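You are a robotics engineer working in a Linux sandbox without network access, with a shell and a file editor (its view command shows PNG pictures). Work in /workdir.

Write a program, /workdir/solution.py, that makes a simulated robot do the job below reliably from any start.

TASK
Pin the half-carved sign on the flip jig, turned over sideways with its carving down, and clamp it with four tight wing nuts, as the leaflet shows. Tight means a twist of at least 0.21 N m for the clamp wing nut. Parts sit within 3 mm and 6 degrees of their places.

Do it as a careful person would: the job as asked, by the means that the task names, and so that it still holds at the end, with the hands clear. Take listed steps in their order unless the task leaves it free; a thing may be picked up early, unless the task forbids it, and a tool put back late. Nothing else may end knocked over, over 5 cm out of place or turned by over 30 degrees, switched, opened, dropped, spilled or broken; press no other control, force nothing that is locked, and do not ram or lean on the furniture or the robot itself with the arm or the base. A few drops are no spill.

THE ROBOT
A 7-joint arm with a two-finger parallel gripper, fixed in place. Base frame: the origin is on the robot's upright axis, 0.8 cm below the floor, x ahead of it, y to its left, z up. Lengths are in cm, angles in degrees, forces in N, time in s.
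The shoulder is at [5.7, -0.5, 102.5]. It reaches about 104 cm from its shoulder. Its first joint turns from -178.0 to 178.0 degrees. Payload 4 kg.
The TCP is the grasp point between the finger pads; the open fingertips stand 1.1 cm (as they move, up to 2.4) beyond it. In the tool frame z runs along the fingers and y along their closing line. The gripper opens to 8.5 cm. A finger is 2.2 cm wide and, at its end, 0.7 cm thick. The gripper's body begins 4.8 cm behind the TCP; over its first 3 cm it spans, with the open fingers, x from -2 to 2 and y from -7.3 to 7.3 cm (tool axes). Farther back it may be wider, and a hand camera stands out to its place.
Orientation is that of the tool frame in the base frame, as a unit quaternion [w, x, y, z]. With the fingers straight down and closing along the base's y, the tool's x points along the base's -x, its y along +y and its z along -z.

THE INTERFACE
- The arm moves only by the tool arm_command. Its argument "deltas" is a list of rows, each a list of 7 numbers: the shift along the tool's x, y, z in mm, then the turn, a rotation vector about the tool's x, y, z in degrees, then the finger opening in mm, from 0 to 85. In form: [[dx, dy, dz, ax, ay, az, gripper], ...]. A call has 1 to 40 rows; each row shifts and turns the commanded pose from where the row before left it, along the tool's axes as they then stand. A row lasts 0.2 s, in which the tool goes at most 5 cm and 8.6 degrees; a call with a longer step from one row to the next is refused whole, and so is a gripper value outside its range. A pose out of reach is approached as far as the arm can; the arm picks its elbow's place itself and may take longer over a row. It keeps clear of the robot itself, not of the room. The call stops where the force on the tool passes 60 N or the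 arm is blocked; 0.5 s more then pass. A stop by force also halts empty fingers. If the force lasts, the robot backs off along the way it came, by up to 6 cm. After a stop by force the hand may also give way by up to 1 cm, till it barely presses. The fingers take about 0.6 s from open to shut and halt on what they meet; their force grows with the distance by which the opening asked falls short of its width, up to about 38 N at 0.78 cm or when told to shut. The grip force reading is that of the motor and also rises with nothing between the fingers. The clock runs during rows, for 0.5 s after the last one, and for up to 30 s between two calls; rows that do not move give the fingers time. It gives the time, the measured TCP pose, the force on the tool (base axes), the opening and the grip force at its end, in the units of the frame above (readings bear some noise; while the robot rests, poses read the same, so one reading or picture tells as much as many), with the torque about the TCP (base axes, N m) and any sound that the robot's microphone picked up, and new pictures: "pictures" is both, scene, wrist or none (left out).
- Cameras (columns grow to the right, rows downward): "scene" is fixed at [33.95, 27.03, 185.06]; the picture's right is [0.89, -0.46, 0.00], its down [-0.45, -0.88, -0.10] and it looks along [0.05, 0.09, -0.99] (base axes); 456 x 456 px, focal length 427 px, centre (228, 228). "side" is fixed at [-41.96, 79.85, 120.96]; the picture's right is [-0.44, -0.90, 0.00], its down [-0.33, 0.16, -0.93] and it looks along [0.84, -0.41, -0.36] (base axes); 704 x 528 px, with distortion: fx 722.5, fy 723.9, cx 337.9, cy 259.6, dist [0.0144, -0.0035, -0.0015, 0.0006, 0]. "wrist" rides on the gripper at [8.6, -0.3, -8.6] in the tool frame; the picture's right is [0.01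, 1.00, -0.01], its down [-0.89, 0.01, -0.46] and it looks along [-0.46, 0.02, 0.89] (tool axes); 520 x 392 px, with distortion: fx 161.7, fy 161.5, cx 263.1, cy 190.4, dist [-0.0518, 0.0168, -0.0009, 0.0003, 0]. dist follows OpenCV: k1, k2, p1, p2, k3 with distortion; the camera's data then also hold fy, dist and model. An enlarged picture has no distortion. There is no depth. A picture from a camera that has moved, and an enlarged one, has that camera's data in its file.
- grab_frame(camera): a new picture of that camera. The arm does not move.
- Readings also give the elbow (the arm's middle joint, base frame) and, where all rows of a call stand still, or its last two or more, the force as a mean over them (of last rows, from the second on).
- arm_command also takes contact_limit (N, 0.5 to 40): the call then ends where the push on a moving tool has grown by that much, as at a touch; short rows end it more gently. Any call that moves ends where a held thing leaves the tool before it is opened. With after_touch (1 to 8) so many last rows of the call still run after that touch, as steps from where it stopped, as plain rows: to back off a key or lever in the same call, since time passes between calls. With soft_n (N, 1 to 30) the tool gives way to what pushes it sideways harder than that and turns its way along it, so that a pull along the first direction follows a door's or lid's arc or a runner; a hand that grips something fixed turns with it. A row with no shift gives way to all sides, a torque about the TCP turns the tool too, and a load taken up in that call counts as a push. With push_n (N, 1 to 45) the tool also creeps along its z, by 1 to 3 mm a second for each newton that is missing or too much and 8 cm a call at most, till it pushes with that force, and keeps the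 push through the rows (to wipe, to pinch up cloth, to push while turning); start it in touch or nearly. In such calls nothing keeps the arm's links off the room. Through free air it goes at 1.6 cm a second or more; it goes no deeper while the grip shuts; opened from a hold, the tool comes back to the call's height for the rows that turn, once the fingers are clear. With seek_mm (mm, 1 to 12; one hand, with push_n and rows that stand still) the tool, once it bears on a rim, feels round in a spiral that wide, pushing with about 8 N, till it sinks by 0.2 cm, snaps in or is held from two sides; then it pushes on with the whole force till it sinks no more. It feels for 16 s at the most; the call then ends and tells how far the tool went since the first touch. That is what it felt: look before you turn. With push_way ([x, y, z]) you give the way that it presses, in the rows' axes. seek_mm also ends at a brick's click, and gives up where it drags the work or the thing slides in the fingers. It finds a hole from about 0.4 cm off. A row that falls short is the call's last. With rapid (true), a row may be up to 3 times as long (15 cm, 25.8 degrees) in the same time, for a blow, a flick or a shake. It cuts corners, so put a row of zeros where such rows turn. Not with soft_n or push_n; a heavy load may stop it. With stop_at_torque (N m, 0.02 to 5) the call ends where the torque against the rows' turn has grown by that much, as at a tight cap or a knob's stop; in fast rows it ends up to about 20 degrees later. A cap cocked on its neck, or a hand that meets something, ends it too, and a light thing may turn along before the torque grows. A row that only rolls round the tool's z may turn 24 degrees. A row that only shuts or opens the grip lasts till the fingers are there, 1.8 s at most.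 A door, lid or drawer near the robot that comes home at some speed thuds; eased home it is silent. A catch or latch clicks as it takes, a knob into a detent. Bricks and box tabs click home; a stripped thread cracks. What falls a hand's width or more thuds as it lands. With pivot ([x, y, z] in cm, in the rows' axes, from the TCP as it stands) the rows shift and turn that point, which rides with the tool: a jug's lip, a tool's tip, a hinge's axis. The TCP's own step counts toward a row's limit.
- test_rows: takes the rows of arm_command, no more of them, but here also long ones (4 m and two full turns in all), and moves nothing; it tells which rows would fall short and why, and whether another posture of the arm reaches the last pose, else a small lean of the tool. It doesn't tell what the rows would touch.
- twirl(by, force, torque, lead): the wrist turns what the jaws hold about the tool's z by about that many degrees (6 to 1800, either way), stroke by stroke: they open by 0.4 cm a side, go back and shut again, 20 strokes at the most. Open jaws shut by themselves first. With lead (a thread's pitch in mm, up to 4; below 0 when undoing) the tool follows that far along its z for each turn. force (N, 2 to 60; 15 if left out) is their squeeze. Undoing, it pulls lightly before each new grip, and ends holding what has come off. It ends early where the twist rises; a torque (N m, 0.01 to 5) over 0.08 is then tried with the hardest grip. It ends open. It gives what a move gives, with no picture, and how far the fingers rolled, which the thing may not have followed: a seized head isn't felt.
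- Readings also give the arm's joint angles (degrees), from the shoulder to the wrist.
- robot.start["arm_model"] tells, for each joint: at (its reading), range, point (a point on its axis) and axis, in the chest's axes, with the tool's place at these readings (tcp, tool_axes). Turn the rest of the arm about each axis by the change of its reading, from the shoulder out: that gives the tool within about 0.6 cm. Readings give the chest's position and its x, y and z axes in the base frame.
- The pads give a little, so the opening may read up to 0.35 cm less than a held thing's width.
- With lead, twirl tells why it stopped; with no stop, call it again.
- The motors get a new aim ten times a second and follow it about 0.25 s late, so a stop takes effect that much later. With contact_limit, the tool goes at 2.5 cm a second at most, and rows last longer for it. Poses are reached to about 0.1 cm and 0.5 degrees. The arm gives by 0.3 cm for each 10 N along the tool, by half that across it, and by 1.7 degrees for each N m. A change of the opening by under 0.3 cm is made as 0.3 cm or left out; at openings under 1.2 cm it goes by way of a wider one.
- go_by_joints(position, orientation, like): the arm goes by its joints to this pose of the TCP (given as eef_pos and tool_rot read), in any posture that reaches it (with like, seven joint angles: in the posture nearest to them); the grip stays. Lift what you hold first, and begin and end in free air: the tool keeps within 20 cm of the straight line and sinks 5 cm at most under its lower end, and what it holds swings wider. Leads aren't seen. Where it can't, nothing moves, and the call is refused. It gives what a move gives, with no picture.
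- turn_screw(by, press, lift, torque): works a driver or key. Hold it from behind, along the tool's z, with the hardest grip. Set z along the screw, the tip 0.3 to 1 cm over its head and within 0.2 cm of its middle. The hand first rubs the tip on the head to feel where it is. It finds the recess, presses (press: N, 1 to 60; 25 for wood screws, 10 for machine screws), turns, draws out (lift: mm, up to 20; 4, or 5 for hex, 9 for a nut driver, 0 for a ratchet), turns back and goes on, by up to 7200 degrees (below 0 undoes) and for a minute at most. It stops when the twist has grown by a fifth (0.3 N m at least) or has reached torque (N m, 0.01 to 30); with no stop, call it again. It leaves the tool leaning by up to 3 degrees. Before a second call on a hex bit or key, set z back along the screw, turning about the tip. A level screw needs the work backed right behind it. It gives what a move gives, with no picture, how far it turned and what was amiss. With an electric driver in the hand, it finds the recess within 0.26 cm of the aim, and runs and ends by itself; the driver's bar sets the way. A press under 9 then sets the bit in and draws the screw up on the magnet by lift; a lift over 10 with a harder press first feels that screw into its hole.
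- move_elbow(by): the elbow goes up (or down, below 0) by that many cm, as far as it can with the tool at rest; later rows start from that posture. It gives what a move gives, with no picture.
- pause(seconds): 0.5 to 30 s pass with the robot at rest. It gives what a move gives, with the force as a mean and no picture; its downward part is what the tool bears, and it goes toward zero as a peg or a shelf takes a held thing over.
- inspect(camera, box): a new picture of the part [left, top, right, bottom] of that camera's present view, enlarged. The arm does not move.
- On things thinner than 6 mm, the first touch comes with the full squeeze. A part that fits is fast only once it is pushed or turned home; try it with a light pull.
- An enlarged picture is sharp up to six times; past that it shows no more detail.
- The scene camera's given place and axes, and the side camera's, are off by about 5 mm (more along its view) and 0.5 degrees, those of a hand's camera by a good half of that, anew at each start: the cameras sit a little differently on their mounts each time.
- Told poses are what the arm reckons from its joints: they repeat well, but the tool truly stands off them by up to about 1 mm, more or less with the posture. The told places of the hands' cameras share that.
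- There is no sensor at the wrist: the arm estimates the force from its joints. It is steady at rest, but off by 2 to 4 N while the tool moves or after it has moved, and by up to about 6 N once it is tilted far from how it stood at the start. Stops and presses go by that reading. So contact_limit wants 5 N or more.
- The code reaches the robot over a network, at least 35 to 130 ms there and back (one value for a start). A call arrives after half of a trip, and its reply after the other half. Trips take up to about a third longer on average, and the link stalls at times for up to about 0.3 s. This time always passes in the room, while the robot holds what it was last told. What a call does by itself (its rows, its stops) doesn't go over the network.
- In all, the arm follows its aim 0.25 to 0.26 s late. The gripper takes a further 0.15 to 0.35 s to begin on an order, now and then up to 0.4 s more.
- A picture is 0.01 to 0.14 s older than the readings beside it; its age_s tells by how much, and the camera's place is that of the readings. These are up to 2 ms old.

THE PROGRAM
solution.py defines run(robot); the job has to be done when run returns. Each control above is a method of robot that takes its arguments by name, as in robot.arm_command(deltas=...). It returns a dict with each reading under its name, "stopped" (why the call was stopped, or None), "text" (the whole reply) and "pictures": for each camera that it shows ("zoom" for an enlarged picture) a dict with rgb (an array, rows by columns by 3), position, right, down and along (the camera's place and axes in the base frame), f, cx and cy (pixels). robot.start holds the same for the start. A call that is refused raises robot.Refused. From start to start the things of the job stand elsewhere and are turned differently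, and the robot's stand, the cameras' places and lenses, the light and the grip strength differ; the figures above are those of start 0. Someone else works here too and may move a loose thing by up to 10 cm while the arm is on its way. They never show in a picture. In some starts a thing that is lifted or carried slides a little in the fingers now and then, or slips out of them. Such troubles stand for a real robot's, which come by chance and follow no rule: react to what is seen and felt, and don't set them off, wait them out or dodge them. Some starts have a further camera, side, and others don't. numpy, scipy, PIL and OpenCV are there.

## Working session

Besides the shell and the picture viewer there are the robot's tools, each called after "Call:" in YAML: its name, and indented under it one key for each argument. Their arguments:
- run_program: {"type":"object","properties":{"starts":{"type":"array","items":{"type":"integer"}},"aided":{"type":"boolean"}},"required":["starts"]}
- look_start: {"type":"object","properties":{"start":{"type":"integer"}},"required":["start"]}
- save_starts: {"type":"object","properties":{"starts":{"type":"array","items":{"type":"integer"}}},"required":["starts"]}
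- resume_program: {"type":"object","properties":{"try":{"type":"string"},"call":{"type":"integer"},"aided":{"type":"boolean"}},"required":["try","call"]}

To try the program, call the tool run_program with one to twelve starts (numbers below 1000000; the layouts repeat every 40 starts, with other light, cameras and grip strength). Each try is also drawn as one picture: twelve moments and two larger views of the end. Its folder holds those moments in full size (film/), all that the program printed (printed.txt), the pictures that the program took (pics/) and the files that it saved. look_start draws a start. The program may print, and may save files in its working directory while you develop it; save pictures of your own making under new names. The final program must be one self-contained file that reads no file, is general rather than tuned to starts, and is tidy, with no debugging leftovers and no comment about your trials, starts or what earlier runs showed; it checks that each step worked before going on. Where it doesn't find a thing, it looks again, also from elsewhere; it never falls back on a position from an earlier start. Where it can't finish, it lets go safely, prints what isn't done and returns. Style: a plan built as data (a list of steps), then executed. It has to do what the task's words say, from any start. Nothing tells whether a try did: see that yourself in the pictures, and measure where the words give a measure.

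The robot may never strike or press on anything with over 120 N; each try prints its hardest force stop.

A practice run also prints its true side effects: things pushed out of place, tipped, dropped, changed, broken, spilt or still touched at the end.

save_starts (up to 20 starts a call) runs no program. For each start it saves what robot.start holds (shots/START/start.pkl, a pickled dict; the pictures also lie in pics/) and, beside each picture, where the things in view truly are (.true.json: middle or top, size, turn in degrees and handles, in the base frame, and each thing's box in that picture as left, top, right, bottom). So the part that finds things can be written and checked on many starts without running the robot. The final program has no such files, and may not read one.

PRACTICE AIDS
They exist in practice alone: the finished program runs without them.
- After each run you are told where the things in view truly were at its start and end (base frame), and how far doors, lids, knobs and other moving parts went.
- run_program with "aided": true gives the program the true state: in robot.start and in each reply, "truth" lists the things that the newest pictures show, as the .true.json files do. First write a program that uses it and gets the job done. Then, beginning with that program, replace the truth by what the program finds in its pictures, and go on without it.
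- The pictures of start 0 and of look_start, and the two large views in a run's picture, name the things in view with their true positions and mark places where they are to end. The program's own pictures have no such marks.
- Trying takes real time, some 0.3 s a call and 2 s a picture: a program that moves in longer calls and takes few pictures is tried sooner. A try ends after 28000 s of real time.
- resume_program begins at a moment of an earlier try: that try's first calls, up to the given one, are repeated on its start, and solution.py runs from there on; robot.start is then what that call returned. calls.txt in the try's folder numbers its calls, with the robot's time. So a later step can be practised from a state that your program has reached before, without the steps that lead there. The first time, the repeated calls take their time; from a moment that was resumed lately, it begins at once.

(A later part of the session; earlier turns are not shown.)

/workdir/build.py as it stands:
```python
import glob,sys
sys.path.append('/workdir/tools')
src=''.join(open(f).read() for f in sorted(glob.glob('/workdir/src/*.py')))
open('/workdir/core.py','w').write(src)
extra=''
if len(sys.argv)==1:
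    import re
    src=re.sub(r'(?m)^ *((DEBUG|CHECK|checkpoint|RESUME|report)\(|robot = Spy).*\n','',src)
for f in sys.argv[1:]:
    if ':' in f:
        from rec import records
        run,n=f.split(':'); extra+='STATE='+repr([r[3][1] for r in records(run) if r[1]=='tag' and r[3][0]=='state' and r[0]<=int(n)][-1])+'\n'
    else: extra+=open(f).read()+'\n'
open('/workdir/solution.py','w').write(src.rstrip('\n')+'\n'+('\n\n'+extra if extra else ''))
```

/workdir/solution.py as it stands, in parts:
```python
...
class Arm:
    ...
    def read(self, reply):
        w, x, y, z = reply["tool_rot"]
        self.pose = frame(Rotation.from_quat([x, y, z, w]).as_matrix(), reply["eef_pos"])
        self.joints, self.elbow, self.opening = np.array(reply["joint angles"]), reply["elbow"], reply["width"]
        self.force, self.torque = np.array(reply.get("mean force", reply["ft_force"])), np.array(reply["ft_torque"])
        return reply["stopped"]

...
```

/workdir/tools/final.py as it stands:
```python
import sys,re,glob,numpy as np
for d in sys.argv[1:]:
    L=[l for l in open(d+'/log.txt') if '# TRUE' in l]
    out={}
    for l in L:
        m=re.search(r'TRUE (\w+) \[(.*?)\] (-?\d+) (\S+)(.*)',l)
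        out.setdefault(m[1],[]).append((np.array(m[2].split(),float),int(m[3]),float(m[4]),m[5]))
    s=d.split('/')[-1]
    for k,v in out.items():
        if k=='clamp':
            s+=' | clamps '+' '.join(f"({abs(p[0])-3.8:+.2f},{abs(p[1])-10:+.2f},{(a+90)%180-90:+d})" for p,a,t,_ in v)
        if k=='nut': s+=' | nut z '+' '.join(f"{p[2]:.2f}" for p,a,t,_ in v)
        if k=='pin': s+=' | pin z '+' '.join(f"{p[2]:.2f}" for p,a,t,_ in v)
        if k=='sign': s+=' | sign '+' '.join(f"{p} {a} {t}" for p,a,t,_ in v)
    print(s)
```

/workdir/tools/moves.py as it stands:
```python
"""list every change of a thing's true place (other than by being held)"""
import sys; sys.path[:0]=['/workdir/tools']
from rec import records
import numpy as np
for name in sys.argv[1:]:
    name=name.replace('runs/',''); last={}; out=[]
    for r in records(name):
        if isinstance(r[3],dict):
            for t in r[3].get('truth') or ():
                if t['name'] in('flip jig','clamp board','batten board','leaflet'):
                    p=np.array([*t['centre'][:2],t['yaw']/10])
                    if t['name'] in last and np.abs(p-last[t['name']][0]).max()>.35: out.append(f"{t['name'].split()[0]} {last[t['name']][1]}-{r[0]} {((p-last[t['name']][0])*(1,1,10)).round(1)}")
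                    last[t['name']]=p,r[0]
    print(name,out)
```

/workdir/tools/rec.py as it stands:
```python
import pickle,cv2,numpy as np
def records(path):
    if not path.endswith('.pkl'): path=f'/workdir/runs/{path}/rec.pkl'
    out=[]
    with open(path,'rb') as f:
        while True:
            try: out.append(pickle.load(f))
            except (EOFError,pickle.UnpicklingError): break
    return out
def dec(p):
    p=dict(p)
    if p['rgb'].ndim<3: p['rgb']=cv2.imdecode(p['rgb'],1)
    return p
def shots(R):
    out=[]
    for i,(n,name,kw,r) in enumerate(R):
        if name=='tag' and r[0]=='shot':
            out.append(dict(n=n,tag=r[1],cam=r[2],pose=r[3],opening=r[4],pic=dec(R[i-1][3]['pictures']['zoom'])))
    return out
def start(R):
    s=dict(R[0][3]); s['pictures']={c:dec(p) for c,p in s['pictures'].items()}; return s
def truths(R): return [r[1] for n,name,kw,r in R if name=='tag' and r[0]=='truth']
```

Call:
run_program:
  starts: [132,133,134,135,136,137,138,139,101,103,107,109]
  aided: true

```text
start 132: the program ran to its end; ended at 1405 s after 811 calls; force stops 0; side effects: none; picture: runs/038_start132/film.png
truly, at the start (base frame, cm): flip jig middle [43.9, 33.7, 77.4], turned -37.0 degrees; half-carved sign middle [28.8, 55.5, 79.5], turned 54.0 degrees; dowel pin middle [47.7, 7.7, 75.6], turned -148.0 degrees; dowel pin middle [54.6, 1.4, 75.6], turned -166.0 degrees; toe clamp middle [58.7, 18.7, 75.8], turned -59.0 degrees; toe clamp middle [65.5, 14.9, 75.8], turned -52.0 degrees; toe clamp middle [74.1, 14.8, 75.8], turned 115.0 degrees; toe clamp middle [66.3, -0.1, 74.6], turned 129.0 degrees; clamp wing nut middle [49.5, 16.6, 75.5], turned 35.0 degrees; clamp wing nut middle [44.3, 9.8, 75.5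], turned 163.0 degrees; clamp wing nut middle [60.3, 4.2, 75.5], turned -161.0 degrees; clamp wing nut middle [73.2, 7.8, 73.7], turned -65.0 degrees; clamp board middle [58.5, 12.5, 73.9], turned -43.0 degrees
truly, at the end (base frame, cm): flip jig middle [43.7, 33.5, 77.4], turned -38.0 degrees; half-carved sign middle [43.7, 33.5, 79.5], turned 142.0 degrees; dowel pin middle [47.9, 38.9, 79.5], turned -130.0 degrees; dowel pin middle [39.5, 28.2, 79.5], turned -124.0 degrees; toe clamp middle [53.1, 39.3, 79.8], turned -38.0 degrees; toe clamp middle [34.1, 27.8, 79.8], turned 142.0 degrees; toe clamp middle [40.3, 23.0, 79.8], turned 142.0 degrees; toe clamp middle [46.9, 44.0, 79.8], turned -38.0 degrees; clamp wing nut middle [34.2, 27.8, 81.5], turned 37.0 degrees; clamp wing nut middle [53.1, 39.2, 81.5], turned 23.0 degrees; clamp wing nut middle [46.9, 44.1, 81.5], turned -133.0 degrees; clamp wing nut middle [40.4, 23.0, 81.5], turned -165.0 degrees; clamp board middle [58.5, 12.5, 73.9], turned -43.0 degrees; batten board middle [28.8, 57.6, 76.0], turned -37.0 degrees; leaflet middle [76.4, 41.7, 86.3], turned -52.0 degrees
put on clamp 1: a part is no longer where it was measured
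The sign is pinned and clamped.

start 133: the program ran to its end; ended at 1213 s after 658 calls; force stops 0; side effects: none; picture: runs/038_start133/film.png
truly, at the start (base frame, cm): flip jig middle [35.6, 36.2, 77.4], turned -44.0 degrees; half-carved sign middle [25.1, 58.6, 79.4], turned 12.0 degrees; dowel pin middle [43.7, 19.2, 75.7], turned -58.0 degrees; dowel pin middle [49.7, 12.4, 75.7], turned -10.0 degrees; toe clamp middle [53.0, 30.6, 75.9], turned -134.0 degrees; toe clamp middle [60.6, 23.4, 75.9], turned 34.0 degrees; toe clamp middle [75.0, 26.5, 74.1], turned 50.0 degrees; toe clamp middle [69.7, 15.1, 74.1], turned 82.0 degrees; clamp wing nut middle [43.4, 22.4, 75.5], turned -13.0 degrees; clamp wing nut middle [50.4, 27.2, 75.5], turned 102.0 degrees; clamp wing nut middle [55.5, 11.0, 75.5], turned -98.0 degrees; clamp wing nut middle [66.1, 26.5, 75.5], turned 72.0 degrees; clamp board middle [54.6, 22.8, 74.0], turned -48.0 degrees
truly, at the end (base frame, cm): flip jig middle [35.8, 36.2, 77.4], turned -44.0 degrees; half-carved sign middle [35.8, 36.2, 79.4], turned 136.0 degrees; dowel pin middle [40.5, 41.0, 79.4], turned -37.0 degrees; dowel pin middle [31.2, 31.5, 79.4], turned 31.0 degrees; toe clamp middle [40.2, 46.2, 79.8], turned -44.0 degrees; toe clamp middle [26.0, 31.5, 79.8], turned 136.0 degrees; toe clamp middle [31.5, 26.3, 79.8], turned 136.0 degrees; toe clamp middle [45.6, 40.8, 79.8], turned -44.0 degrees; clamp wing nut middle [26.1, 31.7, 81.4], turned -11.0 degrees; clamp wing nut middle [45.6, 40.8, 81.4], turned 153.0 degrees; clamp wing nut middle [40.1, 46.1, 81.4], turned -5.0 degrees; clamp wing nut middle [31.6, 26.3, 81.4], turned 155.0 degrees; clamp board middle [54.6, 22.8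, 74.0], turned -48.0 degrees; batten board middle [25.5, 61.5, 76.0], turned -27.0 degrees
The sign is pinned and clamped.

start 134: the program ran to its end; ended at 1306 s after 695 calls; force stops 0; side effects: none; picture: runs/038_start134/film.png
truly, at the start (base frame, cm): flip jig middle [51.3, 39.6, 79.1], turned -136.0 degrees; half-carved sign middle [28.3, 53.8, 80.7], turned 123.0 degrees; dowel pin middle [50.5, 11.9, 77.3], turned -63.0 degrees; dowel pin middle [56.1, 4.2, 77.3], turned -126.0 degrees; toe clamp middle [63.1, 21.7, 77.5], turned -118.0 degrees; toe clamp middle [79.1, 7.0, 75.7], turned -8.0 degrees; toe clamp middle [78.0, 23.6, 75.7], turned 11.0 degrees; toe clamp middle [63.9, 13.9, 77.5], turned -118.0 degrees; clamp wing nut middle [46.5, 13.4, 77.2], turned -109.0 degrees; clamp wing nut middle [53.6, 10.9, 77.2], turned -67.0 degrees; clamp wing nut middle [61.5, -3.6, 75.4], turned 130.0 degrees; clamp wing nut middle [66.2, 0.5, 75.4], turned -166.0 degrees; batten board middle [27.9, 56.4, 77.4], turned -79.0 degrees
truly, at the end (base frame, cm): flip jig middle [51.3, 39.6, 79.1], turned -136.0 degrees; half-carved sign middle [51.3, 39.6, 81.3], turned 44.0 degrees; dowel pin middle [46.4, 44.6, 81.3], turned -23.0 degrees; dowel pin middle [56.1, 34.6, 81.3], turned -100.0 degrees; toe clamp middle [46.8, 49.9, 81.6], turned 44.0 degrees; toe clamp middle [61.6, 34.8, 81.6], turned -136.0 degrees; toe clamp middle [40.9, 44.4, 81.6], turned 43.0 degrees; toe clamp middle [55.8, 29.2, 81.6], turned -136.0 degrees; clamp wing nut middle [46.8, 50.0, 83.4], turned -142.0 degrees; clamp wing nut middle [55.8, 29.2, 83.4], turned -174.0 degrees; clamp wing nut middle [61.5, 34.8, 83.4], turned 7.0 degrees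; clamp wing nut middle [41.0, 44.4, 83.4], turned -135.0 degrees; batten board middle [27.7, 56.3, 77.4], turned -78.0 degrees; leaflet middle [72.9, 56.4, 88.0], turned -52.0 degrees; clamp board middle [62.3, 14.5, 75.6], turned -54.0 degrees
The sign is pinned and clamped.

start 135: the program ran to its end; ended at 1479 s after 767 calls; force stops 0; side effects: none; picture: runs/038_start135/film.png
truly, at the start (base frame, cm): flip jig middle [44.9, 44.7, 78.5], turned 143.0 degrees; half-carved sign middle [25.0, 57.8, 80.2], turned -42.0 degrees; dowel pin middle [52.1, 23.4, 76.8], turned 116.0 degrees; dowel pin middle [58.4, 17.0, 76.8], turned 80.0 degrees; toe clamp middle [58.9, 36.5, 77.0], turned -121.0 degrees; toe clamp middle [68.7, 12.4, 75.3], turned -62.0 degrees; toe clamp middle [66.7, 39.1, 77.0], turned -180.0 degrees; toe clamp middle [76.7, 19.0, 75.3], turned -4.0 degrees; clamp wing nut middle [63.3, 30.5, 76.7], turned -153.0 degrees; clamp wing nut middle [56.7, 30.3, 76.7], turned 124.0 degrees; clamp wing nut middle [63.0, 20.1, 76.7], turned 146.0 degrees; clamp wing nut middle [69.0, 24.7, 76.7], turned -90.0 degrees; batten board middle [24.3, 60.2, 77.0], turned -50.0 degrees
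truly, at the end (base frame, cm): flip jig middle [44.9, 44.7, 78.5], turned 143.0 degrees; half-carved sign middle [45.0, 44.7, 80.5], turned -37.0 degrees; dowel pin middle [41.0, 39.5, 80.5], turned 137.0 degrees; dowel pin middle [48.9, 49.9, 80.5], turned 120.0 degrees; toe clamp middle [54.0, 50.4, 80.9], turned -38.0 degrees; toe clamp middle [35.9, 39.0, 80.9], turned 144.0 degrees; toe clamp middle [41.9, 34.5, 80.9], turned 142.0 degrees; toe clamp middle [47.9, 54.9, 80.9], turned -37.0 degrees; clamp wing nut middle [41.9, 34.5, 82.5], turned -151.0 degrees; clamp wing nut middle [35.9, 39.1, 82.5], turned -139.0 degrees; clamp wing nut middle [47.9, 54.9, 82.5], turned -142.0 degrees; clamp wing nut middle [54.0, 50.3, 82.5], turned 52.0 degrees; batten board middle [24.3, 60.2, 77.0], turned -50.0 degrees; leaflet middle [78.8, 57.0, 87.6], turned -43.0 degrees; clamp board middle [62.6, 27.5, 75.2], turned -45.0 degrees
The sign is pinned and clamped.

start 136: the program ran to its end; ended at 1244 s after 681 calls; force stops 0; side effects: none; picture: runs/038_start136/film.png
truly, at the start (base frame, cm): flip jig middle [39.3, 31.3, 77.6], turned 109.0 degrees; half-carved sign middle [19.9, 50.6, 80.0], turned -43.0 degrees; dowel pin middle [48.5, 9.3, 75.9], turned -58.0 degrees; dowel pin middle [53.5, 2.0, 75.9], turned 59.0 degrees; toe clamp middle [58.4, 18.5, 76.1], turned -165.0 degrees; toe clamp middle [65.0, 0.5, 74.4], turned 110.0 degrees; toe clamp middle [77.0, 8.6, 74.7], turned -147.0 degrees; toe clamp middle [57.0, 5.1, 76.1], turned 49.0 degrees; clamp wing nut middle [51.8, 11.7, 75.8], turned 8.0 degrees; clamp wing nut middle [48.4, 5.4, 75.8], turned 38.0 degrees; clamp wing nut middle [54.2, -6.0, 74.1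], turned -7.0 degrees; clamp wing nut middle [72.1, 1.1, 74.1], turned 99.0 degrees; clamp board middle [59.5, 11.5, 74.3], turned -55.0 degrees
truly, at the end (base frame, cm): flip jig middle [39.3, 31.3, 77.6], turned 108.0 degrees; half-carved sign middle [39.3, 31.3, 79.6], turned -72.0 degrees; dowel pin middle [33.1, 29.3, 79.6], turned -26.0 degrees; dowel pin middle [45.4, 33.3, 79.6], turned 102.0 degrees; toe clamp middle [49.8, 30.8, 79.9], turned -72.0 degrees; toe clamp middle [47.4, 37.8, 79.9], turned -71.0 degrees; toe clamp middle [31.1, 24.7, 79.9], turned 108.0 degrees; toe clamp middle [28.7, 31.7, 79.9], turned 109.0 degrees; clamp wing nut middle [49.8, 30.8, 81.5], turned 105.0 degrees; clamp wing nut middle [31.1, 24.7, 81.5], turned -59.0 degrees; clamp wing nut middle [47.4, 37.9, 81.5], turned -61.0 degrees; clamp wing nut middle [28.8, 31.8, 81.5], turned -63.0 degrees; leaflet middle [76.9, 42.5, 86.7], turned -48.0 degrees; batten board middle [21.6, 50.3, 76.4], turned -49.0 degrees; clamp board middle [59.5, 11.5, 74.3], turned -55.0 degrees
The sign is pinned and clamped.

start 137: the program ran to its end; ended at 1208 s after 716 calls; force stops 0; side effects: none; picture: runs/038_start137/film.png
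truly, at the start (base frame, cm): flip jig middle [39.0, 32.7, 77.5], turned -56.0 degrees; half-carved sign middle [21.0, 52.9, 79.4], turned 108.0 degrees; dowel pin middle [45.8, 12.1, 75.9], turned 75.0 degrees; dowel pin middle [51.6, 5.7, 75.9], turned -145.0 degrees; toe clamp middle [54.7, 22.8, 76.0], turned -136.0 degrees; toe clamp middle [72.9, 11.9, 74.4], turned -90.0 degrees; toe clamp middle [76.0, 20.7, 74.4], turned -126.0 degrees; toe clamp middle [66.3, 8.1, 75.1], turned 27.0 degrees; clamp wing nut middle [47.8, 10.2, 75.7], turned 67.0 degrees; clamp wing nut middle [54.8, 14.0, 75.7], turned 89.0 degrees; clamp wing nut middle [61.4, 14.9, 75.7], turned -105.0 degrees; clamp wing nut middle [59.8, 2.6, 74.1], turned 41.0 degrees; clamp board middle [56.1, 15.7, 74.3], turned -48.0 degrees; leaflet middle [61.7, 50.8, 86.7], turned -39.0 degrees
truly, at the end (base frame, cm): flip jig middle [38.9, 32.5, 77.5], turned -56.0 degrees; half-carved sign middle [38.9, 32.5, 79.4], turned 124.0 degrees; dowel pin middle [33.7, 29.0, 79.4], turned 144.0 degrees; dowel pin middle [44.1, 36.1, 79.4], turned -94.0 degrees; toe clamp middle [44.7, 40.9, 79.8], turned -56.0 degrees; toe clamp middle [48.8, 34.9, 79.8], turned -56.0 degrees; toe clamp middle [33.0, 24.2, 79.8], turned 124.0 degrees; toe clamp middle [28.9, 30.1, 79.8], turned 124.0 degrees; clamp wing nut middle [48.8, 34.9, 81.3], turned -166.0 degrees; clamp wing nut middle [44.7, 40.9, 81.3], turned -155.0 degrees; clamp wing nut middle [28.9, 30.2, 81.3], turned 25.0 degrees; clamp wing nut middle [33.0, 24.2, 81.3], turned -171.0 degrees; clamp board middle [56.1, 15.7, 74.3], turned -48.0 degrees; batten board middle [22.2, 55.2, 76.1], turned -51.0 degrees; leaflet middle [61.7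, 50.8, 86.7], turned -39.0 degrees
The sign is pinned and clamped.

start 138: the program ran to its end; ended at 1521 s after 801 calls; force stops 0; side effects: none; picture: runs/038_start138/film.png
truly, at the start (base frame, cm): flip jig middle [38.0, 41.4, 78.3], turned -43.0 degrees; half-carved sign middle [17.0, 67.1, 80.9], turned 90.0 degrees; dowel pin middle [48.0, 21.8, 76.7], turned -3.0 degrees; dowel pin middle [54.5, 15.9, 76.7], turned -138.0 degrees; toe clamp middle [52.8, 32.7, 76.8], turned 40.0 degrees; toe clamp middle [74.2, 24.2, 75.2], turned 161.0 degrees; toe clamp middle [63.1, 35.8, 76.8], turned 105.0 degrees; toe clamp middle [68.4, 29.0, 76.8], turned 7.0 degrees; clamp wing nut middle [46.3, 17.5, 74.9], turned -52.0 degrees; clamp wing nut middle [59.7, 26.8, 76.5], turned -149.0 degrees; clamp wing nut middle [55.6, 13.0, 76.5], turned -124.0 degrees; clamp wing nut middle [61.8, 19.7, 76.5], turned -42.0 degrees; clamp board middle [58.1, 26.4, 75.1], turned -42.0 degrees
truly, at the end (base frame, cm): flip jig middle [38.2, 41.2, 78.3], turned -43.0 degrees; half-carved sign middle [38.2, 41.3, 80.3], turned 137.0 degrees; dowel pin middle [42.5, 46.0, 80.3], turned 20.0 degrees; dowel pin middle [33.8, 36.5, 80.3], turned -80.0 degrees; toe clamp middle [42.1, 50.9, 80.6], turned -43.0 degrees; toe clamp middle [34.2, 31.5, 80.6], turned 137.0 degrees; toe clamp middle [47.5, 45.9, 80.6], turned -43.0 degrees; toe clamp middle [28.8, 36.6, 80.6], turned 137.0 degrees; clamp wing nut middle [34.3, 31.6, 82.2], turned 69.0 degrees; clamp wing nut middle [42.1, 50.9, 82.2], turned 83.0 degrees; clamp wing nut middle [28.8, 36.6, 82.2], turned 83.0 degrees; clamp wing nut middle [47.5, 45.9, 82.2], turned 67.0 degrees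; clamp board middle [58.1, 26.4, 75.1], turned -42.0 degrees; batten board middle [18.1, 66.4, 77.3], turned -80.0 degrees
The sign is pinned and clamped.

start 139: the program ran to its end; ended at 1450 s after 792 calls; force stops 0; side effects: none; picture: runs/038_start139/film.png
truly, at the start (base frame, cm): flip jig middle [28.9, 46.0, 77.9], turned 137.0 degrees; half-carved sign middle [4.8, 55.2, 80.4], turned 71.0 degrees; dowel pin middle [40.2, 25.8, 76.2], turned 17.0 degrees; dowel pin middle [48.0, 20.7, 76.2], turned 85.0 degrees; toe clamp middle [52.4, 39.5, 76.4], turned -18.0 degrees; toe clamp middle [56.6, 17.2, 74.6], turned -42.0 degrees; toe clamp middle [54.8, 49.8, 74.6], turned -128.0 degrees; toe clamp middle [52.0, 27.9, 76.4], turned 92.0 degrees; clamp wing nut middle [39.9, 22.6, 76.0], turned 84.0 degrees; clamp wing nut middle [35.4, 25.3, 76.0], turned -151.0 degrees; clamp wing nut middle [63.1, 27.5, 74.3], turned -122.0 degrees; clamp wing nut middle [60.3, 33.5, 76.0], turned -127.0 degrees; batten board middle [5.6, 56.5, 76.7], turned -45.0 degrees
truly, at the end (base frame, cm): flip jig middle [28.9, 46.0, 77.9], turned 137.0 degrees; half-carved sign middle [28.8, 46.0, 80.0], turned -43.0 degrees; dowel pin middle [33.5, 51.0, 80.0], turned 19.0 degrees; dowel pin middle [24.2, 41.0, 80.0], turned 91.0 degrees; toe clamp middle [19.0, 41.1, 80.4], turned 137.0 degrees; toe clamp middle [24.6, 35.8, 80.4], turned 136.0 degrees; toe clamp middle [33.1, 56.2, 80.4], turned -42.0 degrees; toe clamp middle [38.9, 50.9, 80.4], turned -44.0 degrees; clamp wing nut middle [24.7, 35.7, 82.1], turned -178.0 degrees; clamp wing nut middle [33.1, 56.2, 82.1], turned -5.0 degrees; clamp wing nut middle [18.9, 41.1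, 82.1], turned 12.0 degrees; clamp wing nut middle [38.8, 50.8, 82.1], turned -1.0 degrees; leaflet middle [46.4, 74.1, 86.9], turned -41.0 degrees; batten board middle [5.6, 56.5, 76.7], turned -45.0 degrees; clamp board middle [50.0, 32.3, 74.5], turned -33.0 degrees
put on clamp 3: a part is no longer where it was measured
screw down nut 4: a part is not where it was seen
The sign is pinned and clamped.

start 101: the program ran to its end; ended at 1744 s after 936 calls; force stops 0; side effects: none; picture: runs/038_start101/film.png
truly, at the start (base frame, cm): flip jig middle [56.6, 34.8, 78.0], turned -66.0 degrees; half-carved sign middle [47.5, 52.6, 80.1], turned 81.0 degrees; dowel pin middle [57.9, 12.3, 76.4], turned -156.0 degrees; dowel pin middle [61.2, 4.1, 76.4], turned 156.0 degrees; toe clamp middle [67.8, 19.3, 76.6], turned -40.0 degrees; toe clamp middle [71.5, -4.2, 74.9], turned 53.0 degrees; toe clamp middle [89.1, 12.3, 74.9], turned -144.0 degrees; toe clamp middle [81.1, 1.1, 74.9], turned -168.0 degrees; clamp wing nut middle [53.0, 12.3, 74.5], turned -68.0 degrees; clamp wing nut middle [62.2, 9.7, 76.2], turned -41.0 degrees; clamp wing nut middle [58.8, 3.8, 76.2], turned -170.0 degrees; clamp wing nut middle [72.2, 10.3, 76.2], turned -176.0 degrees; batten board middle [47.5, 54.3, 76.7], turned -58.0 degrees
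truly, at the end (base frame, cm): flip jig middle [57.3, 33.1, 78.0], turned -79.0 degrees; half-carved sign middle [57.3, 33.0, 80.0], turned 101.0 degrees; dowel pin middle [63.7, 34.3, 80.0], turned -139.0 degrees; dowel pin middle [51.0, 31.8, 80.0], turned -113.0 degrees; toe clamp middle [46.8, 34.8, 80.4], turned 100.0 degrees; toe clamp middle [67.8, 31.4, 80.4], turned -80.0 degrees; toe clamp middle [66.3, 38.7, 80.4], turned -80.0 degrees; toe clamp middle [48.4, 27.5, 80.4], turned 101.0 degrees; clamp wing nut middle [48.4, 27.4, 82.0], turned 57.0 degrees; clamp wing nut middle [67.7, 31.3, 82.0], turned 33.0 degrees; clamp wing nut middle [46.9, 34.8, 82.0], turned 62.0 degrees; clamp wing nut middle [66.2, 38.7, 82.0], turned -123.0 degrees; clamp board middle [69.1, 12.1, 74.8], turned -68.0 degrees; batten board middle [47.3, 54.1, 76.7], turned -58.0 degrees; leaflet middle [79.8, 48.8, 87.2], turned -61.0 degrees
screw down nut 4: a clamp had shifted under its nut
The sign is pinned and clamped.

start 103: the program ran to its end; ended at 1358 s after 714 calls; force stops 0; side effects: none; picture: runs/038_start103/film.png
truly, at the start (base frame, cm): flip jig middle [36.5, 48.0, 77.8], turned -35.0 degrees; half-carved sign middle [20.8, 69.4, 79.9], turned 6.0 degrees; dowel pin middle [44.1, 20.4, 76.2], turned -148.0 degrees; dowel pin middle [51.2, 15.2, 76.2], turned -76.0 degrees; toe clamp middle [39.2, 27.3, 74.7], turned -48.0 degrees; toe clamp middle [61.1, 11.8, 74.7], turned -22.0 degrees; toe clamp middle [69.1, 33.8, 74.7], turned 38.0 degrees; toe clamp middle [68.3, 20.7, 74.7], turned -92.0 degrees; clamp wing nut middle [43.9, 31.8, 74.4], turned 66.0 degrees; clamp wing nut middle [41.5, 23.4, 76.1], turned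 39.0 degrees; clamp wing nut middle [57.6, 28.7, 76.1], turned -30.0 degrees; clamp wing nut middle [53.4, 12.2, 76.1], turned -77.0 degrees; clamp board middle [53.7, 26.1, 74.6], turned -36.0 degrees
truly, at the end (base frame, cm): flip jig middle [36.5, 47.9, 77.8], turned -35.0 degrees; half-carved sign middle [36.5, 47.9, 79.8], turned 145.0 degrees; dowel pin middle [32.8, 42.6, 79.8], turned -117.0 degrees; dowel pin middle [40.2, 53.2, 79.8], turned -38.0 degrees; toe clamp middle [33.9, 37.7, 80.2], turned 145.0 degrees; toe clamp middle [27.8, 42.0, 80.2], turned 145.0 degrees; toe clamp middle [39.1, 58.1, 80.2], turned -35.0 degrees; toe clamp middle [45.2, 53.9, 80.2], turned -35.0 degrees; clamp wing nut middle [33.9, 37.8, 81.8], turned 106.0 degrees; clamp wing nut middle [39.0, 58.0, 81.8], turned 105.0 degrees; clamp wing nut middle [45.1, 53.8, 81.8], turned -74.0 degrees; clamp wing nut middle [27.9, 42.1, 81.8], turned -55.0 degrees; clamp board middle [53.7, 26.1, 74.6], turned -36.0 degrees; batten board middle [19.7, 69.6, 76.6], turned -36.0 degrees; leaflet middle [60.2, 68.3, 87.0], turned -30.0 degrees
The sign is pinned and clamped.

start 107: the program ran to its end; ended at 1253 s after 687 calls; force stops 0; side effects: none; picture: runs/038_start107/film.png
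truly, at the start (base frame, cm): flip jig middle [46.1, 31.4, 79.0], turned -42.0 degrees; half-carved sign middle [31.4, 55.7, 80.9], turned 43.0 degrees; dowel pin middle [50.1, 8.7, 77.3], turned -56.0 degrees; dowel pin middle [55.9, 1.6, 77.3], turned 67.0 degrees; toe clamp middle [57.4, 14.4, 77.5], turned 121.0 degrees; toe clamp middle [66.7, -1.9, 75.7], turned 119.0 degrees; toe clamp middle [81.1, 12.3, 76.5], turned 73.0 degrees; toe clamp middle [71.0, 13.2, 77.5], turned -119.0 degrees; clamp wing nut middle [49.8, 12.7, 77.1], turned -132.0 degrees; clamp wing nut middle [46.3, 9.6, 77.1], turned 16.0 degrees; clamp wing nut middle [75.7, 3.5, 75.4], turned 38.0 degrees; clamp wing nut middle [56.2, -2.6, 77.1], turned -4.0 degrees; clamp board middle [61.3, 11.9, 75.6], turned -51.0 degrees
truly, at the end (base frame, cm): 
The sign is pinned and clamped.

start 109: the program ran to its end; ended at 1480 s after 764 calls; force stops 0; side effects: none; picture: runs/038_start109/film.png
truly, at the start (base frame, cm): flip jig middle [58.8, 27.9, 78.7], turned -65.0 degrees; half-carved sign middle [44.6, 48.5, 80.6], turned 115.0 degrees; dowel pin middle [58.9, 2.6, 77.0], turned 105.0 degrees; dowel pin middle [63.8, -4.9, 77.0], turned -69.0 degrees; toe clamp middle [60.5, 9.7, 77.2], turned 174.0 degrees; toe clamp middle [65.2, 2.9, 77.2], turned -20.0 degrees; toe clamp middle [86.1, 6.5, 76.8], turned -57.0 degrees; toe clamp middle [79.5, -7.1, 75.5], turned -81.0 degrees; clamp wing nut middle [50.9, 3.2, 75.2], turned 125.0 degrees; clamp wing nut middle [60.7, -2.5, 76.9], turned 45.0 degrees; clamp wing nut middle [63.0, -11.8, 75.2], turned 72.0 degrees; clamp wing nut middle [71.5, -8.5, 75.2], turned 150.0 degrees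; clamp board middle [70.1, 4.6, 75.4], turned -57.0 degrees
truly, at the end (base frame, cm): flip jig middle [58.8, 28.0, 78.7], turned -65.0 degrees; half-carved sign middle [58.8, 28.0, 80.7], turned 115.0 degrees; dowel pin middle [52.8, 25.3, 80.7], turned 126.0 degrees; dowel pin middle [64.7, 30.7, 80.7], turned -50.0 degrees; toe clamp middle [48.2, 27.3, 81.1], turned 115.0 degrees; toe clamp middle [69.4, 28.7, 81.1], turned -66.0 degrees; toe clamp middle [51.3, 20.4, 81.1], turned 114.0 degrees; toe clamp middle [66.2, 35.5, 81.1], turned -65.0 degrees; clamp wing nut middle [66.2, 35.6, 82.7], turned 64.0 degrees; clamp wing nut middle [69.4, 28.7, 82.7], turned 46.0 degrees; clamp wing nut middle [48.2, 27.3, 82.7], turned 66.0 degrees; clamp wing nut middle [51.3, 20.4, 82.7], turned -132.0 degrees; clamp board middle [70.1, 4.6, 75.4], turned -57.0 degrees; batten board middle [45.8, 46.8, 77.3], turned -60.0 degrees; leaflet middle [86.5, 40.5, 87.8], turned -62.0 degrees
The sign is pinned and clamped.
```

```bash
cd /workdir && python3 tools/moves.py runs/038*; python3 tools/final.py runs/038*; cat > /tmp/r8.py <<'EOF'
import sys,glob; sys.path.append('/workdir/tools')
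from rec import records
for d in sorted(glob.glob('/workdir/runs/03[5-8]*')):
    name=d.split('/')[-1]
    R=[r for r in records(name) if isinstance(r[3],dict) and r[1] in('inspect','grab_frame')]
    e=[r[0] for r in R if not r[3].get('truth')]
    if e: print(name,e)
EOF
python3 /tmp/r8.py; grep -E "twists|STATE screw" runs/038_start107/log.txt runs/037_start123/log.txt runs/038_start101/log.txt | cut -c1-170
```

```text
038_start101 ['flip 843-844 [ 1.3 -0.9 -9. ]', 'flip 868-869 [ 0.2 -0.4 -3. ]', 'flip 915-916 [-0.1 -0.5 -2. ]']
038_start103 []
038_start107 []
038_start109 []
038_start132 []
038_start133 []
038_start134 []
038_start135 []
038_start136 []
038_start137 []
038_start138 []
038_start139 []
038_start101 | sign [ 0.1  -0.02  0.54] 179 180.0 | pin z 0.54 0.54 | clamps (+0.02,+0.11,-2) (+0.02,+0.11,-2) (-0.05,+0.10,-2) (-0.03,+0.00,-1) | nut z 2.57 2.57 2.57 2.57
038_start103 | sign [-0.    0.    0.49] -180 180.0 | pin z 0.49 0.49 | clamps (+0.02,+0.10,+0) (+0.04,+0.08,+0) (+0.02,+0.10,+0) (-0.02,+0.16,+0) | nut z 2.54 2.54 2.54 2.54
038_start107
038_start109 | sign [-0.  -0.   0.6] -180 180.0 | pin z 0.60 0.60 | clamps (+0.01,+0.03,+0) (+0.01,+0.03,-1) (+0.03,+0.08,-1) (-0.02,-0.06,+0) | nut z 2.62 2.62 2.62 2.62
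038_start132 | sign [ 0.   -0.    0.55] -180 180.0 | pin z 0.55 0.55 | clamps (-0.08,+0.05,+0) (+0.13,+0.09,+0) (-0.13,+0.06,+0) (+0.03,-0.06,+0) | nut z 2.49 2.49 2.49 2.49
038_start133 | sign [-0.   0.   0.5] -180 180.0 | pin z 0.50 0.50 | clamps (+0.00,+0.17,+0) (-0.09,+0.14,+0) (+0.01,+0.03,+0) (-0.02,+0.07,+0) | nut z 2.49 2.49 2.49 2.49
038_start134 | sign [-0.    0.    0.59] 180 180.0 | pin z 0.59 0.59 | clamps (-0.07,-0.03,+0) (+0.03,+0.05,+0) (+0.10,+0.12,-1) (+0.00,+0.04,+0) | nut z 2.58 2.58 2.58 2.58
038_start135 | sign [-0.08 -0.06  0.6 ] -180 180.0 | pin z 0.60 0.60 | clamps (+0.07,+0.13,-1) (-0.01,+0.06,+1) (-0.02,+0.04,-1) (-0.02,+0.04,+0) | nut z 2.62 2.62 2.62 2.62
038_start136 | sign [0.   0.   0.53] 180 180.0 | pin z 0.53 0.53 | clamps (+0.01,-0.04,+0) (-0.10,-0.13,+1) (-0.04,+0.00,+0) (-0.05,+0.09,+1) | nut z 2.46 2.46 2.46 2.46
038_start137 | sign [-0.    0.    0.52] 180 180.0 | pin z 0.52 0.52 | clamps (+0.04,-0.02,+0) (-0.03,-0.01,+0) (-0.10,+0.01,+0) (+0.03,+0.07,+0) | nut z 2.51 2.51 2.51 2.51
038_start138 | sign [-0.07  0.08  0.61] 180 180.0 | pin z 0.61 0.61 | clamps (+0.03,+0.04,+0) (-0.05,+0.11,+0) (-0.07,+0.03,+0) (+0.08,+0.03,+0) | nut z 2.56 2.56 2.56 2.56
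038_start139 | sign [0.07 0.07 0.52] -180 180.0 | pin z 0.52 0.52 | clamps (-0.06,-0.01,+0) (-0.09,+0.03,-1) (-0.02,-0.03,+1) (+0.01,+0.06,-1) | nut z 2.55 2.55 2.55 2.55
035_start27 [216, 372, 373, 378, 380, 383, 391, 392, 444, 445, 450, 452, 455, 463, 464]
035_start28 [734, 735, 739]
037_start120 [177]
037_start123 [573, 574, 579, 581, 584, 592, 593, 766, 767, 771]
037_start124 [400, 401, 406, 408, 411, 419, 420, 500, 501, 506, 508, 511, 519, 520]
037_start167 [744, 745, 750, 751, 752, 753, 754, 755, 756, 757, 758, 759, 760, 761, 762, 763, 764, 765, 766, 767, 768, 769, 770, 771, 772, 773, 774, 775, 776, 777, 778, 779, 780, 781, 782, 783, 784, 785, 786, 787, 788, 789, 790, 791, 792, 793, 794, 795, 796, 797, 798, 799, 800, 801, 802, 803, 804, 805, 806, 807, 808, 809, 810, 811, 812, 813, 814, 815, 816, 817, 818, 819, 820, 821, 822, 823, 824, 825, 826, 827, 828, 829, 830, 834, 835, 836, 837, 838, 839, 840, 841, 842, 843, 844, 845, 846, 847, 848, 849, 850, 851, 852, 853, 854, 855, 856, 857, 858, 859, 860, 861, 862, 863, 864, 865, 866, 867, 868, 869, 870, 871, 872, 873, 874, 878, 880, 885, 902, 904, 907, 915, 916]
038_start107 [530, 531, 536, 538, 541, 549, 550, 682, 683, 687]
038_start133 [202, 272, 273, 278, 280, 283, 291, 292, 413, 414, 419, 421, 424, 432, 433, 575, 576, 581, 583, 586, 594, 595]
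runs/038_start107/log.txt:[440] # twists [0.   0.38 0.46] 18 1.25 [-0.   -0.03 -0.  ]
runs/038_start107/log.txt:[447] # STATE screw down nut 1
runs/038_start107/log.txt:[503] # twists [ 0.    0.05 -0.04 -0.06 -0.04  0.02] 10 1.29 [-0.    0.02  0.04]
runs/038_start107/log.txt:[524] # twists [0.   0.44 0.32 0.62] 22 1.25 [-0.01 -0.    0.01]
runs/038_start107/log.txt:[531] # STATE screw down nut 2
runs/038_start107/log.txt:[581] # twists [ 0.    0.03 -0.06 -0.06 -0.1  -0.06] 10 1.25 [-0.02  0.    0.03]
runs/038_start107/log.txt:[605] # twists [0.   0.65 0.5 ] 18 1.25 [ 0.01 -0.02 -0.  ]
runs/038_start107/log.txt:[612] # STATE screw down nut 3
runs/038_start107/log.txt:[676] # twists [0.   0.5  0.78] 18 1.29 [-0.03  0.04 -0.01]
runs/038_start107/log.txt:[683] # STATE screw down nut 4
runs/037_start123/log.txt:[487] # twists [0.   0.39 0.41 0.32 0.39 0.76] 26 1.36 [-0.01 -0.05 -0.04]
runs/037_start123/log.txt:[494] # STATE screw down nut 1
runs/037_start123/log.txt:[567] # twists [0.   0.35 0.19 0.14 0.41 0.78] 22 1.36 [ 0.01 -0.06 -0.02]
runs/037_start123/log.txt:[574] # STATE screw down nut 2
runs/037_start123/log.txt:[629] # twists [ 0.   -0.03  0.04 -0.   -0.02 -0.  ] 10 1.2 [-0.06 -0.   -0.01]
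runs/037_start123/log.txt:[666] # twists [0.   0.48 0.29 0.3  0.29 0.26 0.31 0.46] 26 1.36 [-0.05 -0.04 -0.11]
runs/037_start123/log.txt:[673] # STATE screw down nut 3
runs/037_start123/log.txt:[729] # twists [ 0.    0.03  0.04  0.13  0.1  -0.06] 10 1.24 [-0.01 -0.02 -0.03]
runs/037_start123/log.txt:[760] # twists [0.   0.34 0.19 0.36 0.22 0.47 0.43] 26 1.36 [-0.04 -0.   -0.03]
runs/037_start123/log.txt:[767] # STATE screw down nut 4
runs/038_start101/log.txt:[474] # twists [0.   0.02 0.06 0.16 0.13 0.06] 10 1.1 [-0.02 -0.01 -0.03]
runs/038_start101/log.txt:[486] # twists [ 0.   -0.01 -0.03  0.02  0.05 -0.04] 10 1.1 [ 0.01 -0.05 -0.06]
runs/038_start101/log.txt:[529] # twists [0.   0.16 0.19 0.05 0.23 0.36 0.35 0.43 0.51] 26 1.33 [-0.1  -0.04 -0.1 ]
runs/038_start101/log.txt:[540] # STATE screw down nut 1
runs/038_start101/log.txt:[583] # twists [ 0.   -0.13 -0.05 -0.08 -0.04 -0.05] 10 1.1 [-0.02 -0.04 -0.09]
runs/038_start101/log.txt:[595] # twists [0.   0.13 0.07 0.13 0.18 0.1 ] 10 1.1 [-0.06 -0.02 -0.06]
runs/038_start101/log.txt:[620] # twists [ 0.   -0.09  0.05  0.04  0.1   0.23] 14 1.1 [-0.03  0.04  0.03]
runs/038_start101/log.txt:[652] # twists [0.   0.22 0.26 0.15 0.29 0.4  0.44 0.46] 26 1.33 [-0.04  0.01 -0.26]
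runs/038_start101/log.txt:[659] # STATE screw down nut 2
runs/038_start101/log.txt:[716] # twists [0.   0.18 0.17 0.18 0.11 0.12] 10 1.1 [ 0.04 -0.02 -0.03]
runs/038_start101/log.txt:[768] # twists [0.   0.35 0.34 0.3  0.32 0.42 0.4  0.39] 26 1.41 [-0.01 -0.07 -0.34]
runs/038_start101/log.txt:[775] # STATE screw down nut 3
runs/038_start101/log.txt:[858] # twists [0.   0.21 0.05 0.07 0.31 0.35 0.32 0.28 0.47] 26 1.52 [-0.08 -0.04 -0.33]
runs/038_start101/log.txt:[925] # twists [0.   0.26 0.4  0.36 0.41 0.53] 26 1.48 [-0.07  0.03 -0.28]
runs/038_start101/log.txt:[932] # STATE screw down nut 4
```

```bash
cd /workdir && python3 build.py && awk 'length>122{print FILENAME":"FNR": "length": "$0}' solution.py; grep -n -i -E "debug|check\(|checkpoint|spy|truth|trial|start [0-9]|TODO|open\(" solution.py; python3 - <<'EOF'
import ast,collections
t=ast.parse(open('/workdir/solution.py').read())
loads=collections.Counter(n.id for n in ast.walk(t) if isinstance(n,ast.Name) and isinstance(n.ctx,ast.Load))
attrs=collections.Counter(n.attr for n in ast.walk(t) if isinstance(n,ast.Attribute) and isinstance(n.ctx,ast.Load))
for n in ast.walk(t):
    if isinstance(n,(ast.FunctionDef,ast.ClassDef)) and not loads[n.name]+attrs[n.name]: print('unused def',n.name)
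    if isinstance(n,ast.alias) and not loads[n.asname or n.name]: print('unused import',n.name)
    if isinstance(n,ast.Attribute) and isinstance(n.ctx,ast.Store) and not attrs[n.attr]: print('unused attr',n.attr)
    if isinstance(n,ast.FunctionDef):
        L={m.id for m in ast.walk(n) if isinstance(m,ast.Name) and isinstance(m.ctx,ast.Load)}
        S={m.id for m in ast.walk(n) if isinstance(m,ast.Name) and isinstance(m.ctx,ast.Store)}|{a.arg for a in n.args.args}
        if S-L-{'_'}: print('unused local',n.name,S-L-{'_'})
for n in t.body:
    if isinstance(n,ast.Assign):
        for m in ast.walk(n.targets[0]):
            if isinstance(m,ast.Name) and not loads[m.id]: print('unused global',m.id)
import builtins
allS={m.id for m in ast.walk(t) if isinstance(m,ast.Name) and isinstance(m.ctx,ast.Store)}|{a.arg for a in ast.walk(t) if isinstance(a,ast.arg)}|{n.name for n in ast.walk(t) if isinstance(n,(ast.FunctionDef,ast.ClassDef,ast.ExceptHandler))}|{n.asname or n.name for n in ast.walk(t) if isinstance(n,ast.alias)}|set(dir(builtins))
print('undefined',set(loads)-allS)
EOF
sed -n '/^# -* the plan/,$p' solution.py
```

```text
solution.py:282: 123: LEAFLET = Shape([[(x, y + back, z) for x in both(21) for y, z in ((0, 0.2), (15.4, 26.5)) for back in (0, 0.1)]], step=1.0)
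solution.py:287: 124:     solids = [box(both(6.5), both(8.5), (0, 0.31))] + [box(both(4.5), (3.1 * end, 4.9 * end), (0.31, 1)) for end in (1, -1)]
solution.py:320: 127:     return Shape(hand_shape(opening).solids + [np.vstack([joint + a, joint + b]) for a, b in zip(joints, joints[1:])], step=20)
solution.py:655: 124:         return Thing(fingers_shape(opening) if fingers_only else arm_shape(opening, *joints, (0, 0, -self.hand)), self.pose)
solution.py:846: 124:                 halfway = turn(Z, sweep / 2, self.shoulder) @ between(self.pose, turn(Z, -sweep, self.shoulder) @ goal, 0.5)
solution.py:1042: 123:         offsets = sorted(product(np.linspace(-1, 1, 11), np.linspace(-1, 1, 21), np.linspace(-2.25, 2.25, 19)), key=glance)
solution.py:1084: 123:         return (np.abs(norm(way[..., :2], axis=2) - 64) < 34) & (way[..., 1] > -0.45 * way[..., 0]) & chart.clear_of(known)
solution.py:1165: 124:         is_hole = all(np.median(view.colours(arc(1, top))) - np.median(view.colours(arc(0.1, top))) > 0.8 for view in views)
solution.py:1180: 123:     """Whether what was taken for a pin or nut on its side ends where it should, unlike the long edge of something else."""
solution.py:1379: 126:                 free = all(bench.clearance(hand_at(lifted @ shift(-back * Z), opening), part) > 0.1 for back in (0.7, 1.5, 3))
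solution.py:1470: 126:     attitudes = [hand_down(np.zeros(3), side) @ turn(Y, lean) for side, lean in product(range(0, 360, 20), range(-65, 66, 5))]
solution.py:1583: 123:     near, *_, far = sorted(jig.to_base([(*stud, STUD_HEIGHT) for stud in STUDS]), key=lambda top: norm(top - arm.shoulder))
solution.py:1591: 125:         cramped = all(stance_at_jig(trial, sign_seat(trial.jig) @ grasp)[1] is None for _, grasp in sign_grasps(bench.scale))
solution.py:1774: 125:         if all(bench.clearance(hand_at(shift(lift * Z) @ way, 2.2), bench.sign, 0.3) > 0.17 for way in (pose, backed(pose))):
1587:        trial, over_stud = copy(bench), hand_down(far + way + 3 * Z, 0)
1588:        trial.jig = jig.at(shift(way) @ jig.pose)
1591:        cramped = all(stance_at_jig(trial, sign_seat(trial.jig) @ grasp)[1] is None for _, grasp in sign_grasps(bench.scale))
unused def run
unused def __init__
unused def __init__
unused def __init__
unused def __init__
unused def __init__
unused def __init__
unused def __init__
unused attr __doc__
undefined set()
# ---------------------------------------------------------------- the plan

Step = namedtuple("Step", "name action arguments")

PLAN = ([Step("find the things", survey, ()), Step("make room to work", make_room, ())]
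        + [Step(f"put in pin {k}", fit_pin, (hole,)) for k, hole in enumerate(HOLES, 1)]
        + [Step("turn the sign over onto the pins", fit_sign, ())]
        + [Step(f"put on clamp {k}", fit_clamp, (stud,)) for k, stud in enumerate(STUDS, 1)]
        + [Step(f"screw down nut {k}", fit_nut, (stud,)) for k, stud in enumerate(STUDS, 1)])

ATTEMPTS = 9


def free_hand(bench):
    """Lift the hand clear of the work and put down what it holds."""
    arm = bench.arm
    if bench.held and arm.opening < 0.25:
        bench.held = None
    if not bench.held:
        arm.grip(min(arm.opening + 1, 8.5))
    arm.step(arm.raised(arm.pose, arm.pose[2, 3] + 3), 0.5)
    if bench.held and bench.held.shape is SIGN:
        rest_sign(bench, shift((bench.stand.corners[:, 2].max() - bench.level + SIGN_HALF[2] * bench.scale) * Z)
                  @ bench.stand.pose)
    elif bench.held:
        lay_down(bench)
    straighten_up(bench)
    arm.rise(bench.safe_height + 4)


def carry_out(bench, step):
    """Try a step; after trouble, free the hand, look over the bench and try again. Tell whether it was done."""
    for attempt in range(ATTEMPTS):
        try:
            if attempt:
                free_hand(bench)
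            if attempt and step.action is not survey:
                survey_again(bench)
            step.action(bench, *step.arguments)
            return True
        except Exception as trouble:
            print(f"{step.name}: {trouble}")
    return False


def withdraw(bench):
    """End with the hand empty and clear. What can't be put in a good place is lowered till it rests, and let go."""
    arm = bench.arm
    try:
        free_hand(bench)
    except Exception as trouble:
        print(f"clear the hand: {trouble}")
        if bench.held:
            arm.feel(shift((bench.level - arm.pose[2, 3]) * Z) @ arm.pose)
            let_go(bench)
        arm.rise(bench.safe_height)


def run(robot):
    bench = Bench(Arm(robot))
    left = list(PLAN)
    while left and carry_out(bench, left[0]):
        del left[0]
    withdraw(bench)
    print("Not done: " + ", ".join(step.name for step in left) if left else "The sign is pinned and clamped.")
```

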